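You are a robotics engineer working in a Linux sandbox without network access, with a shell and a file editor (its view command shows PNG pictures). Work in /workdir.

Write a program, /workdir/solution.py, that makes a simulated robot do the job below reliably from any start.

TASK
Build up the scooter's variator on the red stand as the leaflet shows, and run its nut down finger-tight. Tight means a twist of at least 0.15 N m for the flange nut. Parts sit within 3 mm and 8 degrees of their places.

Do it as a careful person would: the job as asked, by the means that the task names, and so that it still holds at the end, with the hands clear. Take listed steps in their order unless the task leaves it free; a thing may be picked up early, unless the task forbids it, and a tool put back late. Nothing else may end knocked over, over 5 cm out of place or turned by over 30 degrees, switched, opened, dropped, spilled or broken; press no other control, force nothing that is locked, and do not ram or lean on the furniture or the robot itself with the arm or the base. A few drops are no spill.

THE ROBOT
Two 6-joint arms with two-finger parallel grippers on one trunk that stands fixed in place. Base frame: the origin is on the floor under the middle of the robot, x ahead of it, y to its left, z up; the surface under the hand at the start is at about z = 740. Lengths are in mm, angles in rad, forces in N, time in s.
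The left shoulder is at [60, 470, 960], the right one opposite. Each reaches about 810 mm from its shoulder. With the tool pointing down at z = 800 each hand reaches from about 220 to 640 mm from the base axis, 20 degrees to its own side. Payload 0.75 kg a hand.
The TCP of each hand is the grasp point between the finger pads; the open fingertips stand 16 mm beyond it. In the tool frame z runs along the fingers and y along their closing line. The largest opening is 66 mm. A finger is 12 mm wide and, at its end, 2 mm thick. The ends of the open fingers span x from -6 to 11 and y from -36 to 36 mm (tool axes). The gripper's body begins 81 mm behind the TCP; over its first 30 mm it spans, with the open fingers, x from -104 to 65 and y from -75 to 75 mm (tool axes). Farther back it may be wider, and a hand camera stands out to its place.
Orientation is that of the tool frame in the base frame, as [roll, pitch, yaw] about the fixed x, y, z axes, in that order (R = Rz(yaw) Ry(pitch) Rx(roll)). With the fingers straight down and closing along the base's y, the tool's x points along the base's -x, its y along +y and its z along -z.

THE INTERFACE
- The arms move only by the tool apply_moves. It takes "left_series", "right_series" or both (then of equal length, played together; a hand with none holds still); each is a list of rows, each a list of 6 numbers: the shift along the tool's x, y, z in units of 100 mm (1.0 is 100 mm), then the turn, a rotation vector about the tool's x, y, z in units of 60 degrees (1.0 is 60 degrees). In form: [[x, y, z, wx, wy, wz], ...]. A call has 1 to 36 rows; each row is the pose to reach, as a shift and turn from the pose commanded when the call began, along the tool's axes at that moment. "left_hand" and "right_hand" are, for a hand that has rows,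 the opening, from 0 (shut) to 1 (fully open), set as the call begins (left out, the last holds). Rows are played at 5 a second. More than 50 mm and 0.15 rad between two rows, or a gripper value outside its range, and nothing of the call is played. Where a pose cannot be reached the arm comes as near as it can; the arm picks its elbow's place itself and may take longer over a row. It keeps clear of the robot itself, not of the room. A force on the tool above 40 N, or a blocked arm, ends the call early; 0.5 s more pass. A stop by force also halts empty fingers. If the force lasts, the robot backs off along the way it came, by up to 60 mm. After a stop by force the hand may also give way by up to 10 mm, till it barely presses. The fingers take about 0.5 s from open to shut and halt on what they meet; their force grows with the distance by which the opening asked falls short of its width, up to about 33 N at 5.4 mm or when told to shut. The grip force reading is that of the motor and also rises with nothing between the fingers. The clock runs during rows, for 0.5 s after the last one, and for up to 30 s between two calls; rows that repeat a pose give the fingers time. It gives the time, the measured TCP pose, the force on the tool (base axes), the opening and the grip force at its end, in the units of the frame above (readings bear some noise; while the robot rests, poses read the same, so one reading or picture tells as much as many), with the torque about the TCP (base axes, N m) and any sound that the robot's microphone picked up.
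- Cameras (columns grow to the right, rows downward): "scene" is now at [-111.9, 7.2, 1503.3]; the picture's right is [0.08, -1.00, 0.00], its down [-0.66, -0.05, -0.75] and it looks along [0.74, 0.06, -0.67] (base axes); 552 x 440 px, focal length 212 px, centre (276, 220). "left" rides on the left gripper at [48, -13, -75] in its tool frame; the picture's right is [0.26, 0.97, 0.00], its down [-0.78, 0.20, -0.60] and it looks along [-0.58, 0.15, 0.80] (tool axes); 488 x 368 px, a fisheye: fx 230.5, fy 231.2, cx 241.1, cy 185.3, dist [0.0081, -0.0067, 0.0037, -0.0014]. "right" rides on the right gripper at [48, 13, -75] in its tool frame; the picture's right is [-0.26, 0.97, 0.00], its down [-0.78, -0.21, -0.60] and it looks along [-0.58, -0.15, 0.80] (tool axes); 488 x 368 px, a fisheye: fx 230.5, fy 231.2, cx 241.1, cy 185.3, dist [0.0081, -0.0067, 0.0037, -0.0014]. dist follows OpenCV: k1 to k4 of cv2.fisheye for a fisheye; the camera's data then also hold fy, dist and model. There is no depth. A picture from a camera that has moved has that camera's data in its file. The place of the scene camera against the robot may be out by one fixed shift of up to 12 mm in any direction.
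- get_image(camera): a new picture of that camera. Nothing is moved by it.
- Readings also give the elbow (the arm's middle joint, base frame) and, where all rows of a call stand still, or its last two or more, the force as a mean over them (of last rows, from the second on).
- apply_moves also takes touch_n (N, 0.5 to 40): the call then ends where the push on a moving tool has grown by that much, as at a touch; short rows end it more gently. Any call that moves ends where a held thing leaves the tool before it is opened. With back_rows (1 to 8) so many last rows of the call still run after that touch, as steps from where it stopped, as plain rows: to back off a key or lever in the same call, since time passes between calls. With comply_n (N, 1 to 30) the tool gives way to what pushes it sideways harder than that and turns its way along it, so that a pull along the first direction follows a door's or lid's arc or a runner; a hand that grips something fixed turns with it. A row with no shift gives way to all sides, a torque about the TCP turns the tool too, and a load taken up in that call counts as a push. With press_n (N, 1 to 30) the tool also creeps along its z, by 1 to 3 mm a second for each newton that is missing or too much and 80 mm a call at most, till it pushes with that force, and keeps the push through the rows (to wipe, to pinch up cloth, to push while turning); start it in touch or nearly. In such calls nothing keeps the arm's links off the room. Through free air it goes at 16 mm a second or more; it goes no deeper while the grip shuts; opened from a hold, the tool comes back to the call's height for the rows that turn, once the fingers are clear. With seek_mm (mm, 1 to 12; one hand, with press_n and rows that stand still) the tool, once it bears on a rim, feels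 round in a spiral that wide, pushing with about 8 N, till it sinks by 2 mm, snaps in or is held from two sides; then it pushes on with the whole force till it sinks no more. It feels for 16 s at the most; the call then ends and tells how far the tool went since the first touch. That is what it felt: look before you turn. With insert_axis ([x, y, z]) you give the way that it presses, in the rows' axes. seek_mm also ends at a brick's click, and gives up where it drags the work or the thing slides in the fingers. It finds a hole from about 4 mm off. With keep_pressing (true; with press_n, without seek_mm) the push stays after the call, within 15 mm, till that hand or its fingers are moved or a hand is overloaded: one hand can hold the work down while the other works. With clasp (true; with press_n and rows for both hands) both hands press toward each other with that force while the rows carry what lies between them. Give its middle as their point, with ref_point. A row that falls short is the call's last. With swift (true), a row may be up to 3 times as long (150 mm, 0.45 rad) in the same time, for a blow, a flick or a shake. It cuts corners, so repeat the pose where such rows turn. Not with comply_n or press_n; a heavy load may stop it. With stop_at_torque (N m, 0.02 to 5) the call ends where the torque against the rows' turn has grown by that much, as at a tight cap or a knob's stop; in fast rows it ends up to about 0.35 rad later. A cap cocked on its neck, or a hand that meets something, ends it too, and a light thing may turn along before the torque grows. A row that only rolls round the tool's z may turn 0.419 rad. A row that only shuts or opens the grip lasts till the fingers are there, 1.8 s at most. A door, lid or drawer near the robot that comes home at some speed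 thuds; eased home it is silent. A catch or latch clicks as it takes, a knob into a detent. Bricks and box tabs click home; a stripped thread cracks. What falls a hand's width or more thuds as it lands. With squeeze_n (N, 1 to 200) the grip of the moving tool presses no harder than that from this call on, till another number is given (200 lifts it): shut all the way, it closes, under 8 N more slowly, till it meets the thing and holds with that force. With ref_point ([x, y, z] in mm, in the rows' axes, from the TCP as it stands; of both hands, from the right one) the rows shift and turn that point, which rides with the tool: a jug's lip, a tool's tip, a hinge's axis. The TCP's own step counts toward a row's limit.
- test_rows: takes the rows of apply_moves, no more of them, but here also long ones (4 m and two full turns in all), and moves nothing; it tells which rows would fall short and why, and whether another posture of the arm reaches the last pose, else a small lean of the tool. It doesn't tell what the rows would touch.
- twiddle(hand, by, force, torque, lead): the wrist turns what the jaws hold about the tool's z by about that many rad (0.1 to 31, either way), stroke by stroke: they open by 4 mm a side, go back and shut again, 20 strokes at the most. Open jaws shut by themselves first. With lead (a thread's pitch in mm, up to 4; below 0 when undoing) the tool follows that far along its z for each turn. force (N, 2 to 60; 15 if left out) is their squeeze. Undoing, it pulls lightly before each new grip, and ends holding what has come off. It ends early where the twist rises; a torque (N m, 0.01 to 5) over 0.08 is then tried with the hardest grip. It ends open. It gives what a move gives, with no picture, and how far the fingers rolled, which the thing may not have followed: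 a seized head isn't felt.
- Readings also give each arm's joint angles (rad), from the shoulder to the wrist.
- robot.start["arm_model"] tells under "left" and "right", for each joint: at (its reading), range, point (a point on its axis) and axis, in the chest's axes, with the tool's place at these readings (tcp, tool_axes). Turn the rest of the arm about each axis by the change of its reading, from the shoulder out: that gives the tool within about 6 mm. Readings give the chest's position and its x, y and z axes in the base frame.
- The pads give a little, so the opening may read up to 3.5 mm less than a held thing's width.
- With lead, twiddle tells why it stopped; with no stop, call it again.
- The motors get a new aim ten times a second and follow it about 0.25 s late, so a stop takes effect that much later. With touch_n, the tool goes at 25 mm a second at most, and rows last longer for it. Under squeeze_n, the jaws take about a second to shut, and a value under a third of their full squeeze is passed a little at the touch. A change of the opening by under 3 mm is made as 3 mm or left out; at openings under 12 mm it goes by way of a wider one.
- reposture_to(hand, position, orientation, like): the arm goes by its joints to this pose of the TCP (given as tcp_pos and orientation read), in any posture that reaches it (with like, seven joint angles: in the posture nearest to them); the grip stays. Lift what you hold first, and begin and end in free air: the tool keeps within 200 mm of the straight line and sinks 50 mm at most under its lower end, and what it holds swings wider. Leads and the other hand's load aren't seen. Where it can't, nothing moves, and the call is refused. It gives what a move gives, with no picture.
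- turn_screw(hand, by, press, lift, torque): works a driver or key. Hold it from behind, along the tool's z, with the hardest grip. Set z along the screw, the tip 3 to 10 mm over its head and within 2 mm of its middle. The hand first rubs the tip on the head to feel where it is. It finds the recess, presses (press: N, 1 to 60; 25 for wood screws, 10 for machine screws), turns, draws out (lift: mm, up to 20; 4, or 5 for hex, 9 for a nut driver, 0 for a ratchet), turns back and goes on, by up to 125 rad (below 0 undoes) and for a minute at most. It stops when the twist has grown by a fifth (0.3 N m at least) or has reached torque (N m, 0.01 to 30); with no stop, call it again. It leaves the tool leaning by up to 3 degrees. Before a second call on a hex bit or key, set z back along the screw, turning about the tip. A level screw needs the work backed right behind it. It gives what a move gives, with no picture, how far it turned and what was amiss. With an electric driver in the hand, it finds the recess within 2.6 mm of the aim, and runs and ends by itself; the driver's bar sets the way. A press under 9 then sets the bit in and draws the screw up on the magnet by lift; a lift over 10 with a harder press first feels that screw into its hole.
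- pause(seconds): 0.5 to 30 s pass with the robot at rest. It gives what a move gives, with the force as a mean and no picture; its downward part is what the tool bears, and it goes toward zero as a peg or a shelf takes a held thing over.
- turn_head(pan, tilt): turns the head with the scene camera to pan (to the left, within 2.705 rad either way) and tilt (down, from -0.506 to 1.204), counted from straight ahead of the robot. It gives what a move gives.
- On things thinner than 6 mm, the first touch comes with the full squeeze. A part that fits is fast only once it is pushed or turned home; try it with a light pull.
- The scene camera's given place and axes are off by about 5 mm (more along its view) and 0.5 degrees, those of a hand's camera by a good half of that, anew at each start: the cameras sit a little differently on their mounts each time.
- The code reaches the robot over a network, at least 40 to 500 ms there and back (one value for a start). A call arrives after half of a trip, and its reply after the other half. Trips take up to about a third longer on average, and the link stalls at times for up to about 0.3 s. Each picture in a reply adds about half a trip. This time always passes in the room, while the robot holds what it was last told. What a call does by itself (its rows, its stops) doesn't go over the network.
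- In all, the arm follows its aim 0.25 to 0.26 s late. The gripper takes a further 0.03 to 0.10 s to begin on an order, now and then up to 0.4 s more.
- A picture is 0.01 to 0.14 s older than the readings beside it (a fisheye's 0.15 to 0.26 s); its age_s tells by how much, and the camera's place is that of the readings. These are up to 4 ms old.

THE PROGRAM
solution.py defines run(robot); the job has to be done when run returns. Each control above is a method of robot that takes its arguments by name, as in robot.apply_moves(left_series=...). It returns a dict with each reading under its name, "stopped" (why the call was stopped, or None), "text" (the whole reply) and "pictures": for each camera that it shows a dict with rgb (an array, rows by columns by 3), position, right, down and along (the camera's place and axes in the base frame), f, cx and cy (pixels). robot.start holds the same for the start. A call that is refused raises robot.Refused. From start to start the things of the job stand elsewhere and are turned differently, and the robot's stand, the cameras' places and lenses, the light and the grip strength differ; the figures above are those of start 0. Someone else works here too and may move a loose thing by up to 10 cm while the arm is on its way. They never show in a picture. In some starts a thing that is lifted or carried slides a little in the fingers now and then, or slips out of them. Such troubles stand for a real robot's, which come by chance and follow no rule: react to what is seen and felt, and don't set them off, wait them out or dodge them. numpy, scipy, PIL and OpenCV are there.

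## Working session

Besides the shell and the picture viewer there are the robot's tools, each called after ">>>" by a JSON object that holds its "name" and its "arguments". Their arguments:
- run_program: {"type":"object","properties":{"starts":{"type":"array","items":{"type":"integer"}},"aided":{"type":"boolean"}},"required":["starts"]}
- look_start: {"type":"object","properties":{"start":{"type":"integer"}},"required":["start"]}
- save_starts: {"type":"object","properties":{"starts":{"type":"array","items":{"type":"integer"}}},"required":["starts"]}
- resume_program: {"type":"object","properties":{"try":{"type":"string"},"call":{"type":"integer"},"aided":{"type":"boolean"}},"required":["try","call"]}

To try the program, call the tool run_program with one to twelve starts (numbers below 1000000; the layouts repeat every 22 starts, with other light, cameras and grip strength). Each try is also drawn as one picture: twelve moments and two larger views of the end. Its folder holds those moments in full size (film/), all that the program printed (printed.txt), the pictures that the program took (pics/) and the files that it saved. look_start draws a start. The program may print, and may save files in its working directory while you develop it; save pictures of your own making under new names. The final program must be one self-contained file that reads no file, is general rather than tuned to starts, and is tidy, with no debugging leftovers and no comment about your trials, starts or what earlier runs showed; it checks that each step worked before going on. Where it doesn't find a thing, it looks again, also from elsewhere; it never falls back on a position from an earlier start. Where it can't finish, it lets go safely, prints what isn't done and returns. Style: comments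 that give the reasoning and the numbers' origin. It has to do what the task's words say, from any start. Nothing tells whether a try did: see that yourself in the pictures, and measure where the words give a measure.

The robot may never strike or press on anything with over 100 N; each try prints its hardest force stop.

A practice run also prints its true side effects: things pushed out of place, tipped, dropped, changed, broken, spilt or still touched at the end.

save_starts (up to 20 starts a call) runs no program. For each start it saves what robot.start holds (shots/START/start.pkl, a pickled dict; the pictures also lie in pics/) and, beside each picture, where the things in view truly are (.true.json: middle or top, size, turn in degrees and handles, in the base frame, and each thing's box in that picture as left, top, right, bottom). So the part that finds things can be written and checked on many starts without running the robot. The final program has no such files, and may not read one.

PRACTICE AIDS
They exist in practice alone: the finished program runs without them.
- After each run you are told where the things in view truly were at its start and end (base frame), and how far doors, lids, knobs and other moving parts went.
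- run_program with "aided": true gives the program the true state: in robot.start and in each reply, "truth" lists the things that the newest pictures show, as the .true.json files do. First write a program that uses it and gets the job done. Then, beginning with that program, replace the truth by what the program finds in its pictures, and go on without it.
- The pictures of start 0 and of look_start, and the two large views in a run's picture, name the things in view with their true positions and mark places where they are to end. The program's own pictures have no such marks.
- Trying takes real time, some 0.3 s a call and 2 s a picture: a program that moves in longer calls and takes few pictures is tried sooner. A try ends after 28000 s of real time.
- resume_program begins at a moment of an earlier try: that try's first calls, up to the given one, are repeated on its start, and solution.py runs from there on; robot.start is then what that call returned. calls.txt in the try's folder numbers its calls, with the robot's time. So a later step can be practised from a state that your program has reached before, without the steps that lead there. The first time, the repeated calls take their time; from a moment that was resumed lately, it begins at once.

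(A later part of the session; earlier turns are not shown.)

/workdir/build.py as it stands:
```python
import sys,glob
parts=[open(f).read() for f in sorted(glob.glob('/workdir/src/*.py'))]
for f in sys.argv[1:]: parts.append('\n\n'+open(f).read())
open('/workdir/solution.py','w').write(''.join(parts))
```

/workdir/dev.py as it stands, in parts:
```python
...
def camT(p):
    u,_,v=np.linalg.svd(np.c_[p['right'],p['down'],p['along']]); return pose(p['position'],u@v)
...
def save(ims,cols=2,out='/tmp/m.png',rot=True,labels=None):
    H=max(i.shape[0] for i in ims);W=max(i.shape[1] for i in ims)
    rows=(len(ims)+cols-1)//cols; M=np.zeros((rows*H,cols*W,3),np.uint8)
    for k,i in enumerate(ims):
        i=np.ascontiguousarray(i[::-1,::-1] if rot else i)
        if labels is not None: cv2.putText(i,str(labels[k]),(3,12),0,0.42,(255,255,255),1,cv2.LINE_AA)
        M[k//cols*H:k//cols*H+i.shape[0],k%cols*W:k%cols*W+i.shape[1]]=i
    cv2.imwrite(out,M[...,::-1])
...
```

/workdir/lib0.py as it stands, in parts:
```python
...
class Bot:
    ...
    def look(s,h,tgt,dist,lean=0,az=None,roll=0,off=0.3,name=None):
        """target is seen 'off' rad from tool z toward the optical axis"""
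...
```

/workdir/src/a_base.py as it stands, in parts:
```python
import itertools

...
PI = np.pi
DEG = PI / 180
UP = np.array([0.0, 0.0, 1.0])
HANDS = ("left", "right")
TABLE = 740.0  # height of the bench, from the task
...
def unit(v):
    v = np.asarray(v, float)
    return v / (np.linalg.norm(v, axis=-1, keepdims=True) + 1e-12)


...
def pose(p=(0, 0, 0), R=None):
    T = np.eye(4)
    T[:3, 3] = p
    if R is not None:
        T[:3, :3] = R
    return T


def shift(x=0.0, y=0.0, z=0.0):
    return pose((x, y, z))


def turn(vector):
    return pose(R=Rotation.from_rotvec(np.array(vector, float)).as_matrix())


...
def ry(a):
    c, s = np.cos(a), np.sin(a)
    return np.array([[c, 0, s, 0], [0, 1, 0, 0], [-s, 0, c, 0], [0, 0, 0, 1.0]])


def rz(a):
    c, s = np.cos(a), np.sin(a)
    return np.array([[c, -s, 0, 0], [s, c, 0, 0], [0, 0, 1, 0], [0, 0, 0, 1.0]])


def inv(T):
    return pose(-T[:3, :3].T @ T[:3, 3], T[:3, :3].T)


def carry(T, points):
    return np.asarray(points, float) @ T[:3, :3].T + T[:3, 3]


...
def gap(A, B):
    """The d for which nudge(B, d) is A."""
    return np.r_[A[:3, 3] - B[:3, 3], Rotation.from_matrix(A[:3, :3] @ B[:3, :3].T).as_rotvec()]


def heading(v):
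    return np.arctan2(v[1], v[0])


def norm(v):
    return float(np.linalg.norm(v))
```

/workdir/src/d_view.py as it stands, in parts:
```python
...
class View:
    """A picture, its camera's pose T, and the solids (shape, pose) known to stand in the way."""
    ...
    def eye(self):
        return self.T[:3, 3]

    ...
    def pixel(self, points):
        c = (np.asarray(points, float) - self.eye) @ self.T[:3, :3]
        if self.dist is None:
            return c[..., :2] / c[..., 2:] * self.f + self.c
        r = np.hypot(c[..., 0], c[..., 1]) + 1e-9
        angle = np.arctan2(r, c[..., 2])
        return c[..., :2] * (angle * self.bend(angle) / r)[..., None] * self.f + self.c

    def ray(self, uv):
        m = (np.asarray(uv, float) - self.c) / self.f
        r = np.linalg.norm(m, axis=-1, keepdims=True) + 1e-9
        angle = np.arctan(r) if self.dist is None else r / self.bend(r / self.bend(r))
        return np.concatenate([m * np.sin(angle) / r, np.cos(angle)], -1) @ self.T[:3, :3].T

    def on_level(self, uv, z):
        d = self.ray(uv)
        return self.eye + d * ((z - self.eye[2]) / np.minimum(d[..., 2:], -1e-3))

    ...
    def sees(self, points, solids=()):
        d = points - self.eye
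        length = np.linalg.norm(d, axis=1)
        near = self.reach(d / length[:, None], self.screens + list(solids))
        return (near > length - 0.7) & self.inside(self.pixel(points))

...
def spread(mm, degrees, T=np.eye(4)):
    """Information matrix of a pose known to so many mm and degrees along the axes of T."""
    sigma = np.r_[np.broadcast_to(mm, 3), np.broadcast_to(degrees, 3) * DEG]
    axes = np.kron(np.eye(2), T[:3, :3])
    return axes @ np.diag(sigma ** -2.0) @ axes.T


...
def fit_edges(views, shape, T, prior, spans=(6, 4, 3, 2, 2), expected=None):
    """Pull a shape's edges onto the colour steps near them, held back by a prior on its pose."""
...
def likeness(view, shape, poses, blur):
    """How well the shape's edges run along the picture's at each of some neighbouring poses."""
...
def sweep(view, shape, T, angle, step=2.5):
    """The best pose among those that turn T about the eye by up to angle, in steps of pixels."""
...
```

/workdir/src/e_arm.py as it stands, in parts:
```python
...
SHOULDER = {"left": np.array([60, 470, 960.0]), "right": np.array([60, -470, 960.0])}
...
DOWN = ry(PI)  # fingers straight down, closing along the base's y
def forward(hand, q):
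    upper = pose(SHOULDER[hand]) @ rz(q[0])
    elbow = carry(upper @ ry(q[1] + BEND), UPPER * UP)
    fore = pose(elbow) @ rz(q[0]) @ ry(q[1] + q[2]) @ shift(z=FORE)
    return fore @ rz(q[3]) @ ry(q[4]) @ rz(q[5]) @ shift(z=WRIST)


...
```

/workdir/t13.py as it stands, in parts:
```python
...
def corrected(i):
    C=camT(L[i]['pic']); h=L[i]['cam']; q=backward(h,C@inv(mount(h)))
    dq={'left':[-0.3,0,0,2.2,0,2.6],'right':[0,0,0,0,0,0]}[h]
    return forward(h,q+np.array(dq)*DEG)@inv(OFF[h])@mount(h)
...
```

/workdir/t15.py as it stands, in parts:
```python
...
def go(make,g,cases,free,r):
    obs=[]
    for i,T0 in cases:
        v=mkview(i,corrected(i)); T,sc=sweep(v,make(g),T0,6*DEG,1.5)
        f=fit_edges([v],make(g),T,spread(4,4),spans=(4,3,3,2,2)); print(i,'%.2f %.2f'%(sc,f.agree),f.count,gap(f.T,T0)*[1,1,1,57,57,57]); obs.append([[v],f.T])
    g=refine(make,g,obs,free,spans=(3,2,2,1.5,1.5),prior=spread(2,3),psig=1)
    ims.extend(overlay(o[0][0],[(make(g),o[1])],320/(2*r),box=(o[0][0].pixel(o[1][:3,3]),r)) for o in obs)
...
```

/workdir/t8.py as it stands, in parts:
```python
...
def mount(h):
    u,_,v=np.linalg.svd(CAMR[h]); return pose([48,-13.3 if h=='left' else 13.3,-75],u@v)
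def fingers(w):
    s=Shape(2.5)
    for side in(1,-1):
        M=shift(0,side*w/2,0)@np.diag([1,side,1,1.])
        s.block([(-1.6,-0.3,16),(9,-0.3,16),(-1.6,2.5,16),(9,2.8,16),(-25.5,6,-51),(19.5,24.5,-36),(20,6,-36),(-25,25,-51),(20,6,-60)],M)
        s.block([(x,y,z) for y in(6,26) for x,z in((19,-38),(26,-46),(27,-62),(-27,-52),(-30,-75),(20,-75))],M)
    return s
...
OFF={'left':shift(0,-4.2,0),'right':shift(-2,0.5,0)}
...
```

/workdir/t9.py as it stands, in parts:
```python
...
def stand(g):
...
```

View /tmp/m.png

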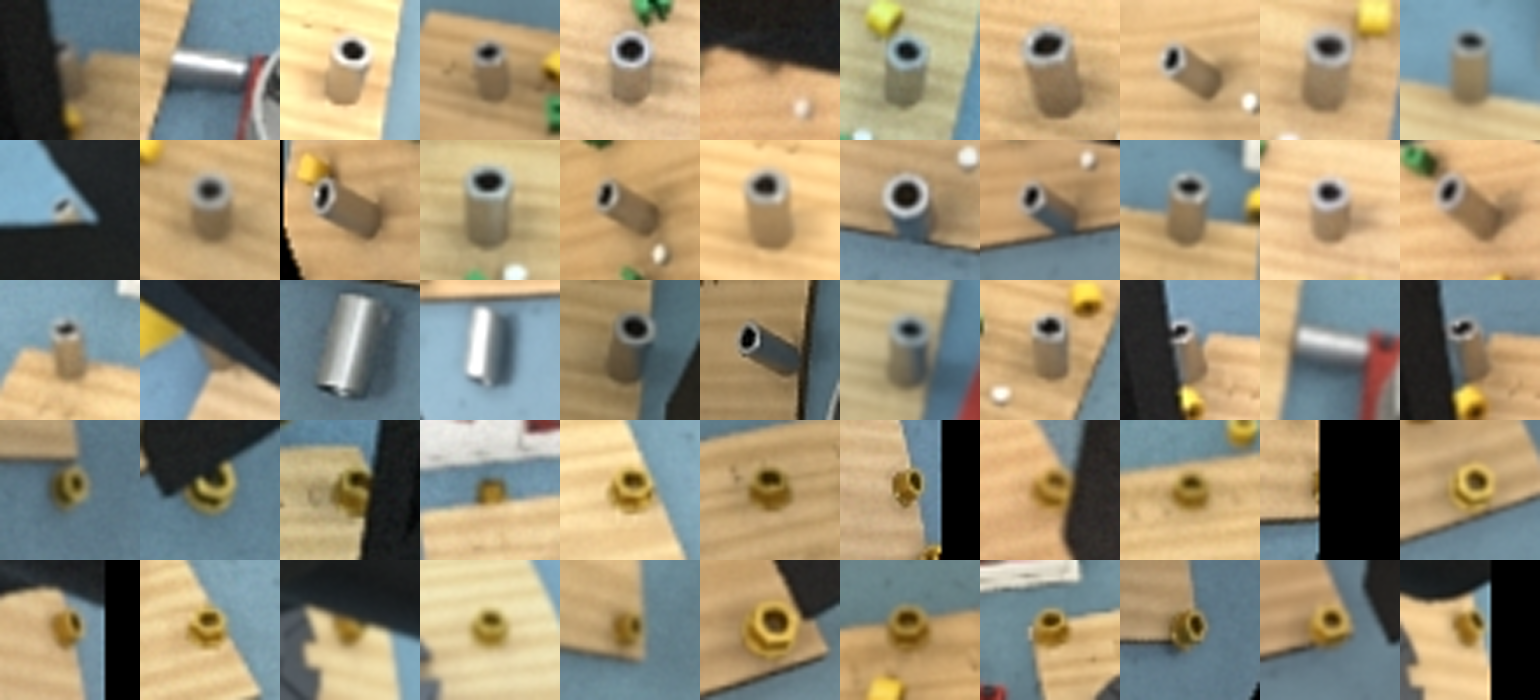

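```bash
cd /workdir; cat > t17.py <<'EOF'
from dev import *
def jac(h,q):
    T=forward(h,q); return np.stack([gap(forward(h,q+1e-5*e),T)/1e-5 for e in np.eye(6)],1)
for run in ('010_start66','010_start24'):
    L=pickle.load(open(f'runs/{run}/log.pkl','rb'))
    for h in HANDS:
        m=[l for l in L if l['kind']=='move' and l['hand']==h and l['hold']==2]
        E=np.array([l['q']-l['cmd'] for l in m]); 
        tau=np.array([jac(h,l['q']).T@np.r_[np.array(l['r'].get(h+'_mean force',l['r'][h+'_wrist_force']))/1000,l['r'][h+'_torque']] for l in m])
        out=[]
        for j in range(6):
            k,b=np.polyfit(E[:,j],tau[:,j],1); out.append('%.0f/%.2f/%.2f'%(k,b,np.std(tau[:,j]-k*E[:,j]-b)))
        print(run,h,*out,' sdE',E.std(0)*1e3)
print(m[-1]['r']['text'])
EOF
python3 t17.py
```

```text
010_start66 left 21/0.00/0.25 -6/0.38/1.13 248/1.28/1.91 -3/0.03/0.11 -147/0.78/1.88 1/-0.00/0.03  sdE [ 3.13 18.64  9.61  4.92  4.78  5.7 ]
010_start66 right 68/-0.03/0.29 -1/0.29/1.35 291/0.85/1.93 -2/0.02/0.09 -298/1.51/1.66 -0/-0.01/0.03  sdE [ 3.03 21.46  9.34  6.03  5.25  5.27]
010_start24 left 45/-0.06/0.28 -42/0.90/0.86 231/-0.32/2.64 -8/-0.01/0.10 -249/0.56/2.33 -1/-0.00/0.04  sdE [ 3.42 21.72 11.74  5.17  6.6   6.09]
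010_start24 right 50/0.11/0.23 1/0.26/0.92 224/0.80/1.98 -1/-0.00/0.08 -186/0.45/1.96 1/0.00/0.03  sdE [ 2.54 22.04  8.9   5.05  4.75  4.72]
t: 285.2
left_tcp_pos: [331.5, 331.7, 1014.7]
left_orientation: [-3.103, 0.047, -3.128]
left_wrist_force: [0.3, -0.1, 0.6]
left_mean force: [0.36, 0.17, -0.17]
left_torque: [0.02, -0.03, 0.01]
left_width: 66.0
left_gripper_force: 0.1
left_joint angles: [0.464, -0.204, 0.0, 1.95, 0.014, 1.339, 0.473]
left_elbow: [57.8, 470.9, 1266.0]
right_tcp_pos: [447.5, -121.0, 862.3]
right_orientation: [3.126, -0.002, 1.096]
right_wrist_force: [-10.0, -9.4, -0.8]
right_mean force: [-8.48, -8.58, 0.59]
right_torque: [0.21, -0.12, 0.01]
right_width: 66.0
right_gripper_force: 0.0
right_joint angles: [0.738, 0.679, 0.0, 1.21, -0.014, 1.246, 2.787]
right_elbow: [233.9, -311.9, 1156.1]
right joints allow a turn about the tool's z of: [0.175, -5.76]
chest position: [-0.0, 0.1, 960.1]
chest axes: [[1.0, 0.0, 0.0], [0.0, 1.0, 0.0], [0.0, 0.0, 1.0]]
head pan, tilt: [-0.185, 0.726]
```

```bash
cd /workdir; cat > src/b_shape.py <<'EOF'


# ---------------------------------------------------------------- solid models

class Shape:
    """A union of convex blocks and of tubes round z, with points along the edges that show."""

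    def __init__(self, spacing):
        self.spacing = spacing
        self.blocks, self.tubes, self.outlines, self.far_rims = [], [], [], []
        self.corners = np.zeros((0, 3))
        self.points, self.tangents = np.zeros((0, 3)), np.zeros((0, 3))

    @property
    def radius(self):
        return np.linalg.norm(self.corners, axis=1).max()

    def block(self, corners, T=np.eye(4)):
        corners = carry(T, corners)
        self.blocks.append(np.unique(ConvexHull(corners).equations.round(6), axis=0))
        self.corners = np.r_[self.corners, corners]

    def box(self, xs, ys, zs, T=np.eye(4)):
        self.block(list(itertools.product(xs, ys, zs)), T)

    def tube(self, r_in, r_out, z0, z1, outline=None):
        """outline: the stretch of z over which the tube's side shows against what is behind."""
        self.tubes.append((r_in, r_out, z0, z1))
        self.corners = np.r_[self.corners, ring(r_out, z0, 16), ring(r_out, z1, 16)]
        if outline:
            self.outlines.append((r_out, *outline))

    def line(self, *path, T=np.eye(4)):
        path = carry(T, path)
        for a, b in zip(path[:-1], path[1:]):
            n = max(1, round(norm(b - a) / self.spacing))
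            self.points = np.r_[self.points, a + np.outer((np.arange(n) + 0.5) / n, b - a)]
            self.tangents = np.r_[self.tangents, np.tile(unit(b - a), (n, 1))]

    def circle(self, r, z, far_only=False):
        """far_only: a soft edge that shows only as the outline of the end that faces away."""
        points = ring(r, z, max(8, round(2 * PI * r / self.spacing)))
        tangents = unit(np.cross(UP, points))
        if far_only:
            self.far_rims.append((z, points, tangents))
        else:
            self.points, self.tangents = np.r_[self.points, points], np.r_[self.tangents, tangents]

    def distance(self, points):
        """A lower bound on each point's distance from the solid; negative inside it."""
        near = np.full(len(points), np.inf)
        for planes in self.blocks:
            near = np.minimum(near, (planes[:, :3] @ points.T + planes[:, 3:]).max(0))
        r, z = np.hypot(points[:, 0], points[:, 1]), points[:, 2]
        for r_in, r_out, z0, z1 in self.tubes:
            bore = r_in - r if r_in else -r_out - r
            near = np.minimum(near, np.max([bore, r - r_out, z0 - z, z - z1], 0))
        return near

    def reach(self, eye, rays):
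        """How far each ray from eye runs before it meets the solid (inf for a miss)."""
        near = np.full(len(rays), np.inf)
        for planes in self.blocks:
            slope = planes[:, :3] @ rays.T + 1e-12
            t = -(planes[:, :3] @ eye + planes[:, 3])[:, None] / slope
            enter = np.where(slope < 0, t, 0).max(0)
            leave = np.where(slope > 0, t, np.inf).min(0)
            near = np.where(enter < leave, np.minimum(near, enter), near)
        a = rays[:, 0] ** 2 + rays[:, 1] ** 2 + 1e-12
        mid = -(rays[:, :2] @ eye[:2]) / a
        miss = eye[0] ** 2 + eye[1] ** 2 - a * mid ** 2
        for r_in, r_out, z0, z1 in self.tubes:
            t0, t1 = (z0 - eye[2]) / (rays[:, 2] + 1e-12), (z1 - eye[2]) / (rays[:, 2] + 1e-12)
            outer = np.sqrt(np.maximum(r_out ** 2 - miss, 0) / a)
            inner = np.sqrt(np.maximum(r_in ** 2 - miss, 0) / a)
            enter = np.maximum(np.minimum(t0, t1), mid - outer)
            leave = np.minimum(np.maximum(t0, t1), mid + outer)
            enter = np.where(np.abs(enter - mid) < inner, mid + inner, enter)
            near = np.where((enter < leave) & (enter > 0), np.minimum(near, enter), near)
        return near

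    def edges(self, eye):
        """Edge points and their directions, with the tubes' outlines as seen from eye."""
        points, tangents = [self.points], [self.tangents]
        for z, rim, along in self.far_rims:
            if (eye[2] - z) * z < 0:
                points.append(rim)
                tangents.append(along)
        for r, z0, z1 in self.outlines:
            if norm(eye[:2]) > 1.3 * r:
                zs = np.linspace(z0, z1, max(2, round((z1 - z0) / self.spacing)))
                for side in (-1, 1):
                    a = heading(eye) + side * np.arccos(r / norm(eye[:2]))
                    points.append(np.array([r * np.cos(a), r * np.sin(a), 0]) + np.outer(zs, UP))
                    tangents.append(np.tile(UP, (len(zs), 1)))
        return np.concatenate(points), np.concatenate(tangents)


def ring(r, z, n):
    a = np.arange(n) * 2 * PI / n
    return np.c_[r * np.cos(a), r * np.sin(a), np.full(n, z)]
EOF
cat > src/c_models.py <<'EOF'


# All sizes below were measured from the hand cameras' pictures of the things themselves.

STUD_TOP = 83.0
CHANNELS = [rz((30 + 60 * k) * DEG) for k in range(6)]
RIBS = [rz(120 * k * DEG) for k in range(3)]


def add_pulley(s):
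    """The parts of the stand that are round: rim, floor, hub and stud."""
    s.tube(58.5, 61.6, 24.2, 56.2, outline=(28, 54))
    s.tube(12.5, 61.6, 24.2, 31)
    s.tube(12.5, 17, 20, 40)
    s.tube(0, 6, 12, STUD_TOP, outline=(42, 80))
    for r, z in (61.6, 56.2), (58.5, 56.2), (61.6, 24.2), (12.5, 40), (17, 40), (5.5, STUD_TOP):
        s.circle(r, z)
    return s


def add_ribs(s):
    for T in RIBS:
        s.box((48.6, 59), (-2.1, 2.1), (25, 57), T)
        for y in -2.1, 2.1:
            s.line((48.6, y, 32), (48.6, y, 57), (57, y, 57), T=T)
    return s


def stand_shape():
    """Origin on the bench under the stud, x through a rib and square to the red foot."""
    s = add_ribs(add_pulley(Shape(3.0)))
    s.box((-65, 65), (-65, 65), (2.6, 11.3))
    for k in range(4):
        s.line((65, -65, 11.3), (65, 65, 11.3), (65, 65, 2.6), (65, -65, 2.6), T=rz(k * PI / 2))
    for T in CHANNELS:
        s.block([(x, y, z) for y in (-8.4, 8.4)
                 for x, z in ((39.6, 31), (57.1, 49.4), (57.1, 47.4))], T)
        s.box((19, 22.1), (-9, 9), (25, 38.1), T)
        for x, z in (19, 38.1), (22.1, 38.1), (39.6, 31), (57.1, 49.4):
            s.line((x, -8.2, z), (x, 8.2, z), T=T)
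        for d in -1, 1:
            s.box((22, 57), (d * 9.65, d * 11.3), (25, 38.1), T)
            s.line((48.3, d * 8.4, 40.2), (57.1, d * 8.4, 49.4), T=T)
            for y in 9.65, 11.3:
                s.line((24, d * y, 38.1), (52, d * y, 38.1), T=T)
    return s


def boss_shape():
    s = Shape(2.0)
    s.tube(6.2, 11, -19.4, 19.4, outline=(-17, 17))
    for z in -19.3, 19.3:
        s.circle(11, z)
        s.circle(6.2, z)
    return s


def roller_shape():
    s = Shape(1.5)
    s.tube(0, 10, -6.5, 6.5, outline=(-5.5, 5.5))
    s.tube(0, 9, -7.5, 7.5)
    for d in -1, 1:
        s.circle(8.9, d * 7.45)
        s.circle(3.2, d * 7.5)
        s.circle(10, d * 6.5, far_only=True)
    return s


def plate_shape():
    """Hub up, x through a notch; the six pads on it only serve as edges to see it by."""
    s = Shape(2.5)
    s.tube(6.5, 13.9, -6.5, 6.5, outline=(-1, 5))
    s.tube(6.5, 41.4, -6.5, -3.5)
    for r, z in (13.9, 6.5), (6.9, 6.5):
        s.circle(r, z)
    a = np.linspace(7.8 * DEG, 112.2 * DEG, 41)
    arc = np.c_[54 * np.cos(a), 54 * np.sin(a), np.full(len(a), -3.5)]
    for T in RIBS:
        s.line(*arc, T=T)
        s.line((53.5, -7.3, -3.5), (41.4, -7.3, -3.5), (41.4, 7.3, -3.5), (53.5, 7.3, -3.5), T=T)
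        sector = np.r_[arc[::5], [(20, 7.3, -3.5), (-3.7, 21, -3.5)]]
        s.block(np.r_[sector, sector - 3 * UP], T)
    for T in CHANNELS:
        s.line(*[(x, y, -2.6) for x, y in ((20.8, 6.9), (50.1, 6.9), (50.1, -6.9), (20.8, -6.9),
                                           (20.8, 6.9))], T=T)
    return s


def slide_shape():
    """Cap up, the groove open towards +x."""
    s = Shape(1.5)
    s.box((-6, -2.2), (-2.8, 2.8), (-9.3, 9.5))
    for d in -1, 1:
        s.box((-6, 6), (d * 2.8, d * 10), (-1.8, 9.5))
        s.box((-6, 6), (d * 2.8, d * 7.15), (-9.3, -1.8))
        profile = [(2.8, 9.5), (10, 9.5), (10, -1.8), (7.15, -1.8), (7.15, -9.3), (2.8, -9.3)]
        for x in -6, 6:
            s.line(*[(x, d * y, z) for y, z in profile])
        for y, z in (10, 9.5), (10, -1.8), (7.15, -9.3):
            s.line((-6, d * y, z), (6, d * y, z))
        s.line(*[(x, d * 2.8, z) for x, z in ((-2.2, 9.5), (6, 9.5), (6, -9.3), (-2.2, -9.3))])
    for x, z in itertools.product((-6, -2.2), (-9.3, 9.5)):
        s.line((x, -2.8, z), (x, 2.8, z))
    return s


def nut_shape():
    """Flange down, x through a corner of the hexagon."""
    s = Shape(1.5)
    s.tube(6.1, 12.5, -6.5, -4)
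    for r, z in (12.5, -4), (12.5, -6.5), (6.1, 6.5), (6.1, -6.5):
        s.circle(r, z)
    top, foot = ring(10.9, 6.5, 6), ring(10.9, -4, 6)
    s.block(np.r_[top, foot])
    s.line(*top, top[0])
    s.line(*foot, foot[0])
    for a, b in zip(top, foot):
        s.line(a, b)
    return s


def finger_shape(width):
    """Both fingers in the tool's frame: what they hide, and the outlines that show."""
    s = Shape(2.0)
    for d in -1, 1:
        T = shift(y=d * width / 2) @ np.diag([1, d, 1, 1.0])
        s.block([(-1.2, 0, 15.7), (8.5, 0, 15.7), (-1.2, 2.6, 15.7), (8.5, 2.8, 15.7),
                 (-25.1, 6.6, -50.8), (-25.1, 25, -50.8), (19.1, 24.3, -35.3), (20, 5, -35.3),
                 (20, 7, -60)], T)
        s.block([(x, y, z) for y in (7, 26) for x, z in
                 ((19, -38), (26, -46), (27, -62), (-26, -52), (-32, -75), (20, -75))], T)
        s.line((-25, 6.68, -50.8), (-1.13, 0.04, 15.7), (8.44, 0.04, 15.7), T=T)
        s.line((8.44, 2.8, 15.7), (19, 24.2, -35.3), T=T)
    return s


STAND, ROUND, RIBS_ONLY = stand_shape(), add_pulley(Shape(3.0)), add_ribs(Shape(1.5))
SHAPES = {"boss": boss_shape(), "roller": roller_shape(), "plate": plate_shape(),
          "slide": slide_shape(), "nut": nut_shape()}
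EOF
cat > t18.py <<'EOF'
from dev import *
import t8,t13
ims=[]
for i in (0,10):
    h=t8.L[i]['cam']; C=t13.corrected(i); v=View(t8.L[i]['pic'],C,[(finger_shape(66),C@inv(t8.mount(h))@t8.OFF[h])])
    uu,vv=np.meshgrid(np.arange(488),np.arange(368)); r=v.ray(np.c_[uu.ravel(),vv.ravel()]); m=np.isfinite(v.reach(r,v.screens)).reshape(368,488)
    im=np.clip(v.rgb*1.5,0,255).astype(np.uint8); im[m&~ndimage.binary_erosion(m)]=(255,0,0); ims.append(cv2.resize(im,None,fx=1.3,fy=1.3))
d=pickle.load(open('shots/7/start.pkl','rb')); 
import os; ims.append(cv2.resize(cv2.imread('runs/005_start44/pics/046_scene.png')[::-1,::-1,::-1][150:330,130:430],None,fx=2.1,fy=2.1,interpolation=cv2.INTER_CUBIC))
save(ims,3)
v=View(t8.L[17]['pic'],camT(t8.L[17]['pic'])); rgb=v.rgb
for u in (200,276,350):
    col=rgb[:,u]; blue=np.flatnonzero((col[:,2]-col[:,0]>25)); print(v.on_level(np.array([[u,blue.min()],[u,blue.max()]]),740))
EOF
python3 t18.py
```

```text
[[689.21 190.68 740.  ]
 [230.91 168.49 740.  ]]
[[ 943.32 -183.29  740.  ]
 [ 232.46  -70.01  740.  ]]
[[ 882.9  -562.31  740.  ]
 [ 231.71 -317.83  740.  ]]
```

View /tmp/m.png

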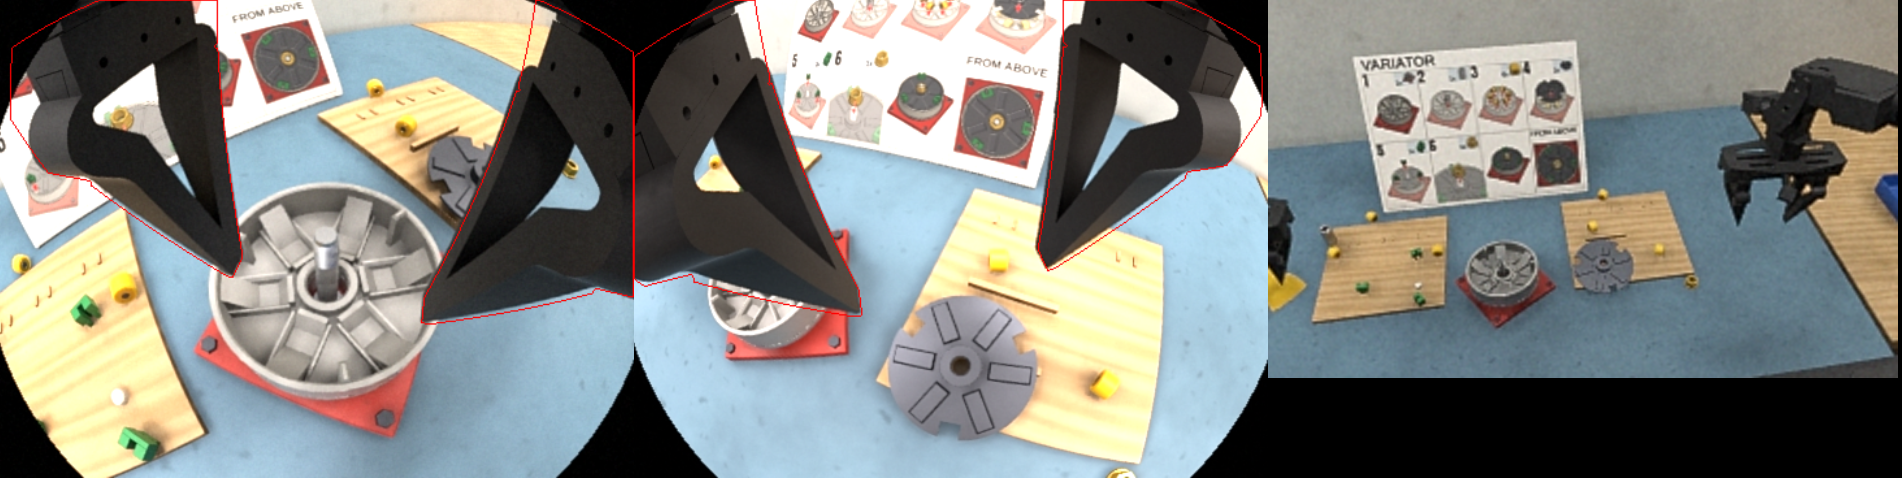

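```bash
cd /workdir; cat > src/g_bench.py <<'EOF'


# ---------------------------------------------------------------- the bench and what is on it

BOARD = TABLE + 9  # top of the two parts boards
CLOTH = TABLE + 45  # folds of the duster
CELL = 3.0
GRID = np.mgrid[230:800:CELL, -600:600:CELL].transpose(1, 2, 0)
COLOUR = {"boss": "grey", "plate": "grey", "roller": "yellow", "nut": "yellow", "slide": "green"}
LUMP = Shape(3.0)  # stands in for a small thing that has not been looked at closely
LUMP.tube(0, 14, -12, 12)


class Part:
    def __init__(self, colour, T, kind=None):
        self.colour, self.T, self.kind = colour, T, kind
        self.failures = 0

    @property
    def p(self):
        return self.T[:3, 3]

    @property
    def solid(self):
        return SHAPES.get(self.kind, LUMP), self.T


@functools.lru_cache(None)
def gripper_points(opening):
    """Points on the gripper (tool frame) and the room each needs beyond the fingertips'."""
    points = []
    for back in 0, 2, 4.5, 8, 12, 17, 24, 32, 41, 51, 62, 77:
        xs = np.linspace(-1.2 - 0.36 * back, 8.5 + 0.21 * back + 6 * (back > 55), 5)
        ys = opening / 2 + np.linspace(0.08 * back, min(2.8 + 0.42 * back, 27), 3)
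        points += itertools.product(xs, np.r_[ys, -ys], [15.7 - back])
    # The body as the task gives it, the camera in front of it and the wrist behind it.
    points += itertools.product(np.linspace(-104, 65, 13), np.linspace(-75, 75, 11), [-81])
    points += itertools.product(np.linspace(-104, 65, 7), np.linspace(-75, 75, 7), [-111])
    points += itertools.product((35, 48, 61), (-28, -14, 0, 14, 28), [-68])
    points = np.r_[np.array(points), ring(50, -140, 16), ring(50, -175, 16)]
    return points, np.clip((8 - points[:, 2]) / 20, 0, 4)


class Bench:
    def __init__(self):
        self.stand = None
        self.fitted = []  # (kind, pose in the stand's frame) of what is already built in
        self.parts = []
        self.heights = np.full(GRID.shape[:2], TABLE)
        self.back = 800.0  # x of the leaflet's foot

    def floor(self, points):
        cell = np.round((np.asarray(points)[..., :2] - GRID[0, 0]) / CELL).astype(int)
        cell = np.clip(cell, 0, np.array(self.heights.shape) - 1)
        return self.heights[cell[..., 0], cell[..., 1]]

    def floors(self, p, radius):
        """The levels that a thing at p may be resting on."""
        return np.unique(np.minimum(self.floor(p + ring(radius, 0, 12)), BOARD))

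    def assembly(self):
        if self.stand is None:
            return []
        return [(STAND, self.stand)] + [(SHAPES[kind], self.stand @ T) for kind, T in self.fitted]

    def solids(self, but=None):
        return self.assembly() + [part.solid for part in self.parts if part is not but]

    def room(self, points, margins, solids):
        """The least distance of some points from everything, less their margins."""
        floor = self.floor(points)
        # Pegs and rails stand up to 8 mm over the boards; only fingertips are let that low.
        room = points[:, 2] - floor - 2 * margins * (floor == BOARD)
        # The leaflet leans back by more than 1 in 4.
        room = np.minimum(room, self.back + (points[:, 2] - TABLE) / 4 - points[:, 0])
        for shape, T in solids:
            near = np.flatnonzero(((points - T[:3, 3]) ** 2).sum(1) < (shape.radius + 25) ** 2)
            if len(near):
                room[near] = np.minimum(room[near], shape.distance(carry(inv(T), points[near])))
        return (room - margins).min()

    def clearance(self, tool, opening, solids=None, held=None):
        points, margins = gripper_points(round(opening))
        if held:
            corners = carry(held[1], held[0].corners)
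            points, margins = np.r_[points, corners], np.r_[margins, np.zeros(len(corners))]
        return self.room(carry(tool, points), margins, self.solids() if solids is None else solids)

    def chart(self, pictures):
        """Map the boards, the duster and the leaflet's foot from pictures sorted by colour."""
        cells = np.dstack([GRID, np.full(GRID.shape[:2], BOARD)])
        mat, wood, cloth = np.zeros((3, *GRID.shape[:2]))
        feet = []
        for colours in pictures:
            view = colours.view
            uv = view.pixel(cells).astype(np.float32)
            near = np.linalg.norm(cells - view.eye, axis=-1) < 420
            free = ~colours.covered(self.assembly(), 2)
            yellow = np.zeros_like(free)
            for _, area, pixels in colours.blobs(colours.masks["yellow"], BOARD):
                if area > 1800:  # more than three rollers side by side
                    yellow |= pixels
            for votes, mask in (mat, colours.mat), (wood, colours.wood), (cloth, yellow):
                votes += near * cv2.remap((mask & free).astype(np.uint8), uv, None, cv2.INTER_NEAREST)
            paper = colours.masks["grey"] & (colours.light > 1.05) & free
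            for _, area, pixels in colours.blobs(ndimage.binary_opening(paper, iterations=2), TABLE):
                points = view.on_level(np.argwhere(pixels)[:, ::-1], TABLE)
                ahead = points[(np.abs(points[:, 1]) < 450) & (points[:, 0] > 450), 0]
                if area > 6000 and len(ahead) > 500:
                    feet.append(np.percentile(ahead, 0.5))
        self.back = min(np.median(sorted(feet)[:5]) if feet else 800.0, 800.0)
        self.heights[:] = TABLE
        for votes, height in (wood - mat - cloth, BOARD), (cloth - mat - wood, CLOTH):
            mask = ndimage.binary_opening(votes > 0, iterations=2) & (GRID[..., 0] < self.back)
            outlines = cv2.findContours(mask.astype(np.uint8), cv2.RETR_EXTERNAL, cv2.CHAIN_APPROX_SIMPLE)
            for outline in outlines[0]:
                # Parts leave holes in a board's picture, but a board is convex.
                outline = cv2.convexHull(outline) if height == BOARD else outline
                if cv2.contourArea(outline) * CELL ** 2 > 1500:
                    cv2.fillPoly(self.heights, [outline], height)

    def in_bounds(self, p):
        return (GRID[0, 0, 0] < p[0] < self.back - 5 and abs(p[1]) < 540
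                and (self.floor(p + ring(8, 0, 6)) < CLOTH).all())
EOF
sed -i 's/^import itertools/import functools\nimport itertools/' src/a_base.py
cat > src/h_find.py <<'EOF'


# ---------------------------------------------------------------- finding things in pictures

# The ways each part can rest: which of its own directions points up, and how many quarter
# turns it is from the way it goes in.
RESTS = {"boss": [((0, 0, 1), 0), ((1, 0, 0), 1)],
         "roller": [((1, 0, 0), 0), ((0, 0, 1), 1)],
         "plate": [((0, 0, 1), 0)],
         "nut": [((0, 0, 1), 0), ((0, 1, 0.2), 1), ((0, 0, -1), 2)],
         "slide": [((0, 0, 1), 0), ((1, 0, 0), 1), ((-1, 0, 0), 1), ((0, 1, 0), 1),
                   ((0, -1, 0), 1), ((0, 0, -1), 2)]}
# The turn about its own z after which a part looks the same.
SYMMETRY = {"boss": 0, "roller": 0, "plate": 120 * DEG, "nut": 60 * DEG, "slide": 2 * PI}


def upright(up):
    """The least turn that makes this direction point up."""
    up = unit(up)
    axis = np.cross(up, UP) if abs(up[2]) < 0.9999 else np.array([1.0, 0, 0])
    return turn(unit(axis) * np.arccos(np.clip(up[2], -1, 1)))


def attitudes(kind, ups, step):
    """All the different looks of a part with one of these directions up, step apart."""
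    for up in ups:
        if abs(unit(up)[2]) > 0.9999:
            period = SYMMETRY[kind]
        else:
            period = PI if SYMMETRY[kind] == 0 and up[2] == 0 else 2 * PI
        for yaw in np.arange(0, period + 1e-6 - step / 2 * (period > 0), step):
            yield rz(yaw) @ upright(up)


def askew(kind):
    """Directions that may point up when a part leans on something."""
    if SYMMETRY[kind] == 0:
        return [(np.sin(a), 0, np.cos(a)) for a in np.radians([22, 45, 68])]
    if kind == "slide":
        return [up for up in itertools.product((-1, 0, 1), repeat=3) if np.abs(up).sum() > 1]
    tilts = [11] if kind == "plate" else [22, 45]
    turns = np.arange(0, SYMMETRY[kind] - 0.01, 30 * DEG)
    return [(np.sin(a) * np.cos(b), np.sin(a) * np.sin(b), np.cos(a))
            for a in np.radians(tilts) for b in turns]


def foot(shape, T):
    """How far a posed shape reaches below its origin."""
    return -(shape.corners @ T[2, :3]).min()


def overlap(colours, kind, T):
    """The share of the part's outline, and of the band round it, that has the right colour."""
    if kind == "boss":  # it mirrors whatever is round it
        return 1.0
    view, shape = colours.view, SHAPES[kind]
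    uv = view.pixel(carry(T, shape.corners))
    low = np.maximum(uv.min(0).astype(int) - 4, 0)
    high = np.minimum(uv.max(0).astype(int) + 6, view.rgb.shape[1::-1])
    if (high - low < 3).any():
        return 0.0
    window = np.s_[low[1]:high[1], low[0]:high[0]]
    rays = view.ray(np.dstack(np.mgrid[window][::-1]).reshape(-1, 2))
    hit = np.isfinite(view.reach(rays, [(shape, T)])).reshape(high[::-1] - low[::-1])
    hit, mask = map(ndimage.binary_fill_holes, (hit, colours.masks[COLOUR[kind]][window]))
    counted = ndimage.binary_dilation(hit, iterations=4) & colours.open[window]
    return (hit & mask & counted).sum() / (((hit | mask) & counted).sum() + 10)


def refit(colours, kind, T, prior, spans=(4, 3, 3, 2, 2)):
    """The fit near T, with a score from 0 to 1 for edges and colour together."""
    fit = fit_edges([colours.view], SHAPES[kind], T, prior, spans)
    fit.kind = kind
    fit.score = fit.agree * overlap(colours, kind, fit.T) * min(fit.count / 30, 1)
    return fit


def hypotheses(colours, kind, uv, floors, ups, loose, keep=6):
    """The best fits of a part that shows at pixel uv and touches one of these floors."""
    view, shape = colours.view, SHAPES[kind]
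    found = []
    for R in attitudes(kind, ups, 8 * DEG if kind == "plate" else 20 * DEG):
        for floor in floors:
            z = floor + foot(shape, R)
            T = pose(view.on_level(uv, z)) @ R
            # A patch's middle is off the part's by up to half the part's size.
            angle = (0.7 if kind == "boss" else 0.3) * shape.radius / norm(T[:3, 3] - view.eye)
            T, score = sweep(view, shape, T, angle, max(1.5, angle * view.f[0] / 6))
            found.append((score, pose(view.on_level(view.pixel(T[:3, 3]), z), T[:3, :3])))
    found.sort(key=lambda item: -item[0])
    prior = spread((5, 5, 4), (12, 12, 15)) if loose else spread((5, 5, 1.2), (2, 2, 15))
    spans = (6, 5, 4, 3, 2, 2) if loose else (4, 3, 3, 2, 2)
    return [refit(colours, kind, T, prior, spans) for _, T in found[:keep]]


def recognise(colours, kinds, p, bench, thorough=True):
    """What lies at p, and how: fits, best first."""
    uv, fits = colours.view.pixel(p), []
    for kind in kinds:
        floors = bench.floors(p, SHAPES[kind].radius + 3)
        fits += hypotheses(colours, kind, uv, floors, [up for up, _ in RESTS[kind]], kind == "plate")
    if thorough and (len(floors) > 1 or max(fit.score for fit in fits) < 0.6):
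        for kind in kinds:
            for fit in hypotheses(colours, kind, uv, floors[:1] + 2, askew(kind), True):
                fit.score *= 1 if kind == "plate" else 0.95  # the freer fit must earn its place
                fits.append(fit)
    return sorted(fits, key=lambda fit: -fit.score)


def patches(colours, bench, colour, but=None):
    """Middles and areas of the whole patches of a colour that nothing known accounts for."""
    known = bench.assembly() + [part.solid for part in bench.parts if part.kind and part is not but]
    mask = colours.masks[colour] & ~colours.covered(known, 3)
    # Grey also arises where wood and mat blur together, but only a pixel or two wide.
    if colour == "grey":
        mask = cv2.morphologyEx(mask.astype(np.uint8), cv2.MORPH_OPEN, np.ones((3, 3), np.uint8))
    cut = ndimage.binary_dilation(~colours.open, iterations=2)
    for p, area, pixels in colours.blobs(mask, BOARD + 4):
        if area > 90 and bench.in_bounds(p) and norm(p - colours.view.eye) < 400:
            if not (pixels & cut).any():
                yield p, area


def note_small_parts(colours, bench):
    for colour in "yellow", "green":
        for p, area in patches(colours, bench, colour):
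            if area < 1800 and all(norm((part.p - p)[:2]) > 17 for part in bench.parts
                                   if part.colour == colour):
                p = colours.view.on_level(colours.view.pixel(p), min(bench.floor(p), BOARD) + 8)
                bench.parts.append(Part(colour, pose(p)))


def note_steel_part(pictures, bench, kind):
    """The plate and the boss are grey like much else, so their edges have to show as well."""
    least, most = (4000, 14000) if kind == "plate" else (90, 1800)
    seen = [(norm(p - colours.view.eye), p, colours) for colours in pictures
            for p, area in patches(colours, bench, "grey") if least < area < most]
    tried, best = [], (0.25, None)
    for _, p, colours in sorted(seen, key=lambda item: item[0]):
        if sum(norm(p - other) < 25 for other in tried) >= 2:
            continue
        tried.append(p)
        for fit in recognise(colours, [kind], p, bench, kind == "plate")[:2]:
            views = [c.view for c in pictures if norm(c.view.eye - p) < 380
                     and c.view.sees(fit.T[None, :3, 3], bench.assembly())[0]]
            support = sorted(sweep(view, SHAPES[kind], fit.T, 0.012, 1.5)[1] for view in views)
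            score = np.sqrt(fit.score * max(sum(support[-3:]), 0) / 3)
            print("  ", kind, P6(fit.T), "%.2f %.2f" % (fit.score, score), np.round(support, 2).tolist())  #D
            best = max(best, (score, fit.T), key=lambda item: item[0])
    if best[1] is not None:
        bench.parts.append(Part("grey", best[1], kind))


def sight_stand(view, T, screens=(), search=0.0):
    """Fit the stand near T; search is how far (rad) it may be off in the picture."""
    view = copy.copy(view)
    view.screens = view.screens + list(screens)
    if not search:
        return fit_edges([view], STAND, T, spread(3, 1.5), (4, 3, 2, 2))
    starts = [sweep(view, STAND, T @ rz(a * DEG), search) for a in (-5, 0, 5)]
    T = max(starts, key=lambda item: item[1])[0]
    return fit_edges([view], STAND, T, spread(15, 5), (6, 4, 4, 3, 2, 2))


def discover_stand(colours):
    """The stand's pose from one picture, but for half a turn; None if it does not show."""
    view = colours.view
    red = np.concatenate([np.zeros((0, 2))] + [
        np.argwhere(pixels)[:, ::-1] for p, area, pixels in colours.blobs(colours.masks["red"], TABLE + 11)
        if area > 300 and 250 < p[0] < 720 and abs(p[1]) < 400])
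    if len(red) < 150:
        return None
    corners = view.on_level(red, TABLE + 11)[:, :2]
    middle = (np.percentile(corners, 1, 0) + np.percentile(corners, 99, 0)) / 2
    T = shift(*middle, TABLE)
    T, _ = sweep(view, ROUND, T, 80 / norm(T[:3, 3] - view.eye), 3.0)
    T = fit_edges([view], ROUND, T, spread(15, 4), (6, 4, 4, 3)).T
    turns = sorted(((likeness(view, STAND, [T @ rz(a)], 1.5)[0], a)
                    for a in np.radians(range(0, 180, 3))), reverse=True)
    return max((fit_edges([view], STAND, T @ rz(a), spread(10, 4)) for _, a in turns[:4]),
               key=lambda fit: fit.agree)
EOF
sed -i 's/^import functools/import copy\nimport functools/' src/a_base.py
cat > src/j_job.py <<'EOF'


# ---------------------------------------------------------------- the job

class Trouble(Exception):
    """A step cannot be done."""


class Worker:
    """Moves the arms about the bench and keeps the picture of the bench up to date."""

    def __init__(self, robot):
        self.robot = robot
        self.arms = [Arm(robot, hand) for hand in HANDS]
        self.bench = Bench()
        self.sightings, self.stay = [], 0

    # ------------------------------------------------------------ getting about

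    def raised(self, arm, q, z):
        """The posture with the tool at least at height z, drawn in where the reach demands."""
        T = forward(arm.hand, q)
        inward = unit((SHOULDER[arm.hand] - T[:3, 3]) * [1, 1, 0])
        for back in range(0, 200, 4):
            higher = arm.joints(pose(inward * back + UP * max(z - T[2, 3], 0)) @ T, -0.07)
            if higher is not None:
                return higher
        return q

    def route(self, arm, goal, opening):
        """Up, across by the joints and down again, as low as leaves 14 mm of room."""
        solids, opening = self.bench.solids(), max(opening, arm.width)

        def room(q):
            return self.bench.clearance(forward(arm.hand, q), opening, solids, arm.held)

        def between(a, b):
            n = int(np.abs((b - a) * [28, 28, 20, 10, 10, 7.5]).max()) + 1  # about 20 mm apart
            return [a + (b - a) * (i + 1) / n for i in range(n)]

        ends = arm.tool[2, 3], forward(arm.hand, goal)[2, 3]
        tight = min(room(arm.q), room(goal)) - 1
        best = (-np.inf, None)
        for z in [min(ends)] + list(np.arange(max(ends), max(max(ends), 960) + 1, 20)):
            a, b = self.raised(arm, arm.q, z), self.raised(arm, goal, z)
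            lifts, across = between(arm.q, a) + between(b, goal), between(a, b)
            spare = min(min(map(room, across)) - 14, min(map(room, lifts)) - min(tight, 5))
            if spare > best[0]:
                best = spare, [a, b, goal]
            if spare >= 0:
                break
        return best[1]

    def travel(self, arm, T, opening=None):
        goal = arm.joints(T)
        if goal is None:
            raise Trouble("a pose is out of reach")
        for other in self.arms:
            if other is not arm and norm((other.tool - T)[:2, 3]) < 380:
                self.park(other)
        for _ in range(3):
            arm.anchor()
            if arm.follow(self.route(arm, goal, opening or 0), opening=opening, hold=2):
                return
            arm.glide(shift(z=20) @ arm.tool)
        raise Trouble("the arm is stopped on its way")

    def park(self, arm):
        home = shift(300, arm.side * 440, 960) @ DOWN
        if norm((arm.tool - home)[:3, 3]) > 40:
            arm.anchor()
            arm.follow(self.route(arm, arm.joints(home), 0))

    def viewpoint(self, arm, p, distance, lean=10, swing=0, off=15):
        """A free pose from which p shows, so many degrees from the tool's axis, before the fingers."""
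        sight = turn(unit(np.cross(UP, -arm.mount[:3, 3])) * off * DEG)[:3, 2]
        outward = heading(p - SHOULDER[arm.hand])
        solids = self.bench.solids()
        options = itertools.product((0, 30, 70), range(0, 60, 10), (0, 25, -25, 60, -60))
        for farther, more, aside in sorted(options, key=lambda o: o[0] + o[1] + abs(o[2]) / 2):
            T = rz(outward + (swing + aside) * DEG) @ ry(-(lean + more) * DEG) @ DOWN
            T = pose(p - carry(T, arm.mount[:3, 3] + (distance + farther) * sight)) @ T
            if arm.joints(T, 0.05) is not None and self.bench.clearance(T, 66, solids, arm.held) > 12:
                eye = carry(T, arm.mount[:3, 3])
                sightline = eye + np.outer(np.linspace(0, 1 - 25 / distance, 30), p - eye)
                if self.bench.stand is None or norm((p - self.bench.stand[:3, 3])[:2]) < 62 \
                        or self.bench.room(sightline, np.zeros(30), self.bench.assembly()) > 8:
                    return T
        return None

    def view_of(self, arm, p, distance, **options):
        T = self.viewpoint(arm, p, distance, **options)
        if T is None:
            return None
        self.travel(arm, T, opening=None if arm.held else 66)
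        return arm.look()

    # ------------------------------------------------------------ the stand and the calibration

    def fitted_solids(self):
        return self.bench.assembly()[1:]

    def sight(self, view, search=0.0):
        """The stand's pose as this picture shows it, or None; it also serves the calibration."""
        fit = sight_stand(view, self.bench.stand, self.fitted_solids(), search)
        print("  stand in", view.index, view.arm.hand, "%.2f" % fit.agree, fit.count, D6(gap(fit.T, self.bench.stand)))  #D
        dev_mark(view, "stand", fit.T)  #D
        if fit.agree < 0.5 or fit.count < 120:
            return None
        self.sightings.append(Sighting(view, fit, self.stay))
        return fit.T

    def recalibrate(self):
        self.bench.stand = calibrate(self.arms, self.sightings[:16] + self.sightings[16:][-16:])

    def sweep_bench(self, variant=0):
        """Pictures of all the bench that the arms can reach, overlapping by half."""
        views = []
        for arm in self.arms:
            for x, y in (400, 340), (600, 340), (610, 110), (420, 100):
                p = np.array([x + 30 * np.sin(2.0 * variant), arm.side * (y + 40 * np.sin(variant)), TABLE])
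                views.append(self.view_of(arm, p, 250, lean=5, swing=25 * np.sin(4.0 * variant), off=8))
            self.park(arm)
        return [view for view in views if view]

    def find_stand(self, views):
        """Find the stand, and calibrate both arms on it."""
        fits = [(discover_stand(Colours(view)), view) for view in views]
        fits = [(fit.agree * min(fit.count / 700, 1), fit.T) for fit, _ in fits if fit]
        print("discover", [(round(s, 2), P6(T)) for s, T in fits])  #D
        if not fits or max(score for score, _ in fits) < 0.4:
            return False
        T = max(fits, key=lambda item: item[0])[1]
        self.bench.stand = shift(T[0, 3], T[1, 3], TABLE) @ rz(heading(T[:, 0]))
        # Views that differ in lean and roll tell the wrist's offsets apart.
        close = []
        for arm in self.arms:
            for distance, lean, swing in (190, 0, 35), (190, 35, 0), (190, 0, -35):
                close.append(self.view_of(arm, carry(self.bench.stand, 45 * UP), distance,
                                          lean=lean, swing=swing, off=5))
            self.park(arm)
        close = [view for view in close if view]
        seen = [(view, self.sight(view, 10 * DEG)) for view in close]
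        seen = [(view, T) for view, T in seen if T is not None]
        if {view.arm for view, _ in seen} != set(self.arms):
            self.sightings.clear()
            return False
        # Foot and channels look the same after half a turn; only the three ribs tell.
        ribs = [sum(likeness(view, RIBS_ONLY, [T @ rz(a)], 0.8)[0] for view, T in seen) for a in (0, PI)]
        print("ribs", ribs)  #D
        if ribs[1] > ribs[0]:
            for sighting in self.sightings:
                sighting.seen = sighting.seen @ rz(PI)
        self.recalibrate()
        for view in views:
            if norm(view.eye - self.bench.stand[:3, 3]) < 340:
                self.sight(view.place(), 3 * DEG)
        self.recalibrate()
        return True

    # ------------------------------------------------------------ the loose parts

    def take_stock(self, views):
        pictures = [Colours(view.place()) for view in views]
        self.bench.chart(pictures)
        self.bench.parts = []
        for kind in "plate", "boss":
            if all(kind != other for other, _ in self.bench.fitted):
                note_steel_part(pictures, self.bench, kind)
        for colours in pictures:
            note_small_parts(colours, self.bench)
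        print("back %.0f" % self.bench.back, [(p.kind or p.colour, p.p.round().tolist()) for p in self.bench.parts])  #D

    def get_to_know(self):
        for variant in range(3):
            views = self.sweep_bench(variant)
            for arm in self.arms:
                arm.find_fingers([view for view in views if view.arm is arm])
            if self.find_stand([view.place() for view in views]):
                return self.take_stock(views)
        raise Trouble("the red stand was not found")
EOF
cat > exp/e2.py <<'EOF'
def run(robot):
    import traceback
    w=Worker(robot)
    try:
        w.get_to_know(); print('stand',P6(w.bench.stand))
    except Exception: traceback.print_exc()
    dev_dump()
EOF
python3 build.py exp/e2.py
```

```text
(no output)
```

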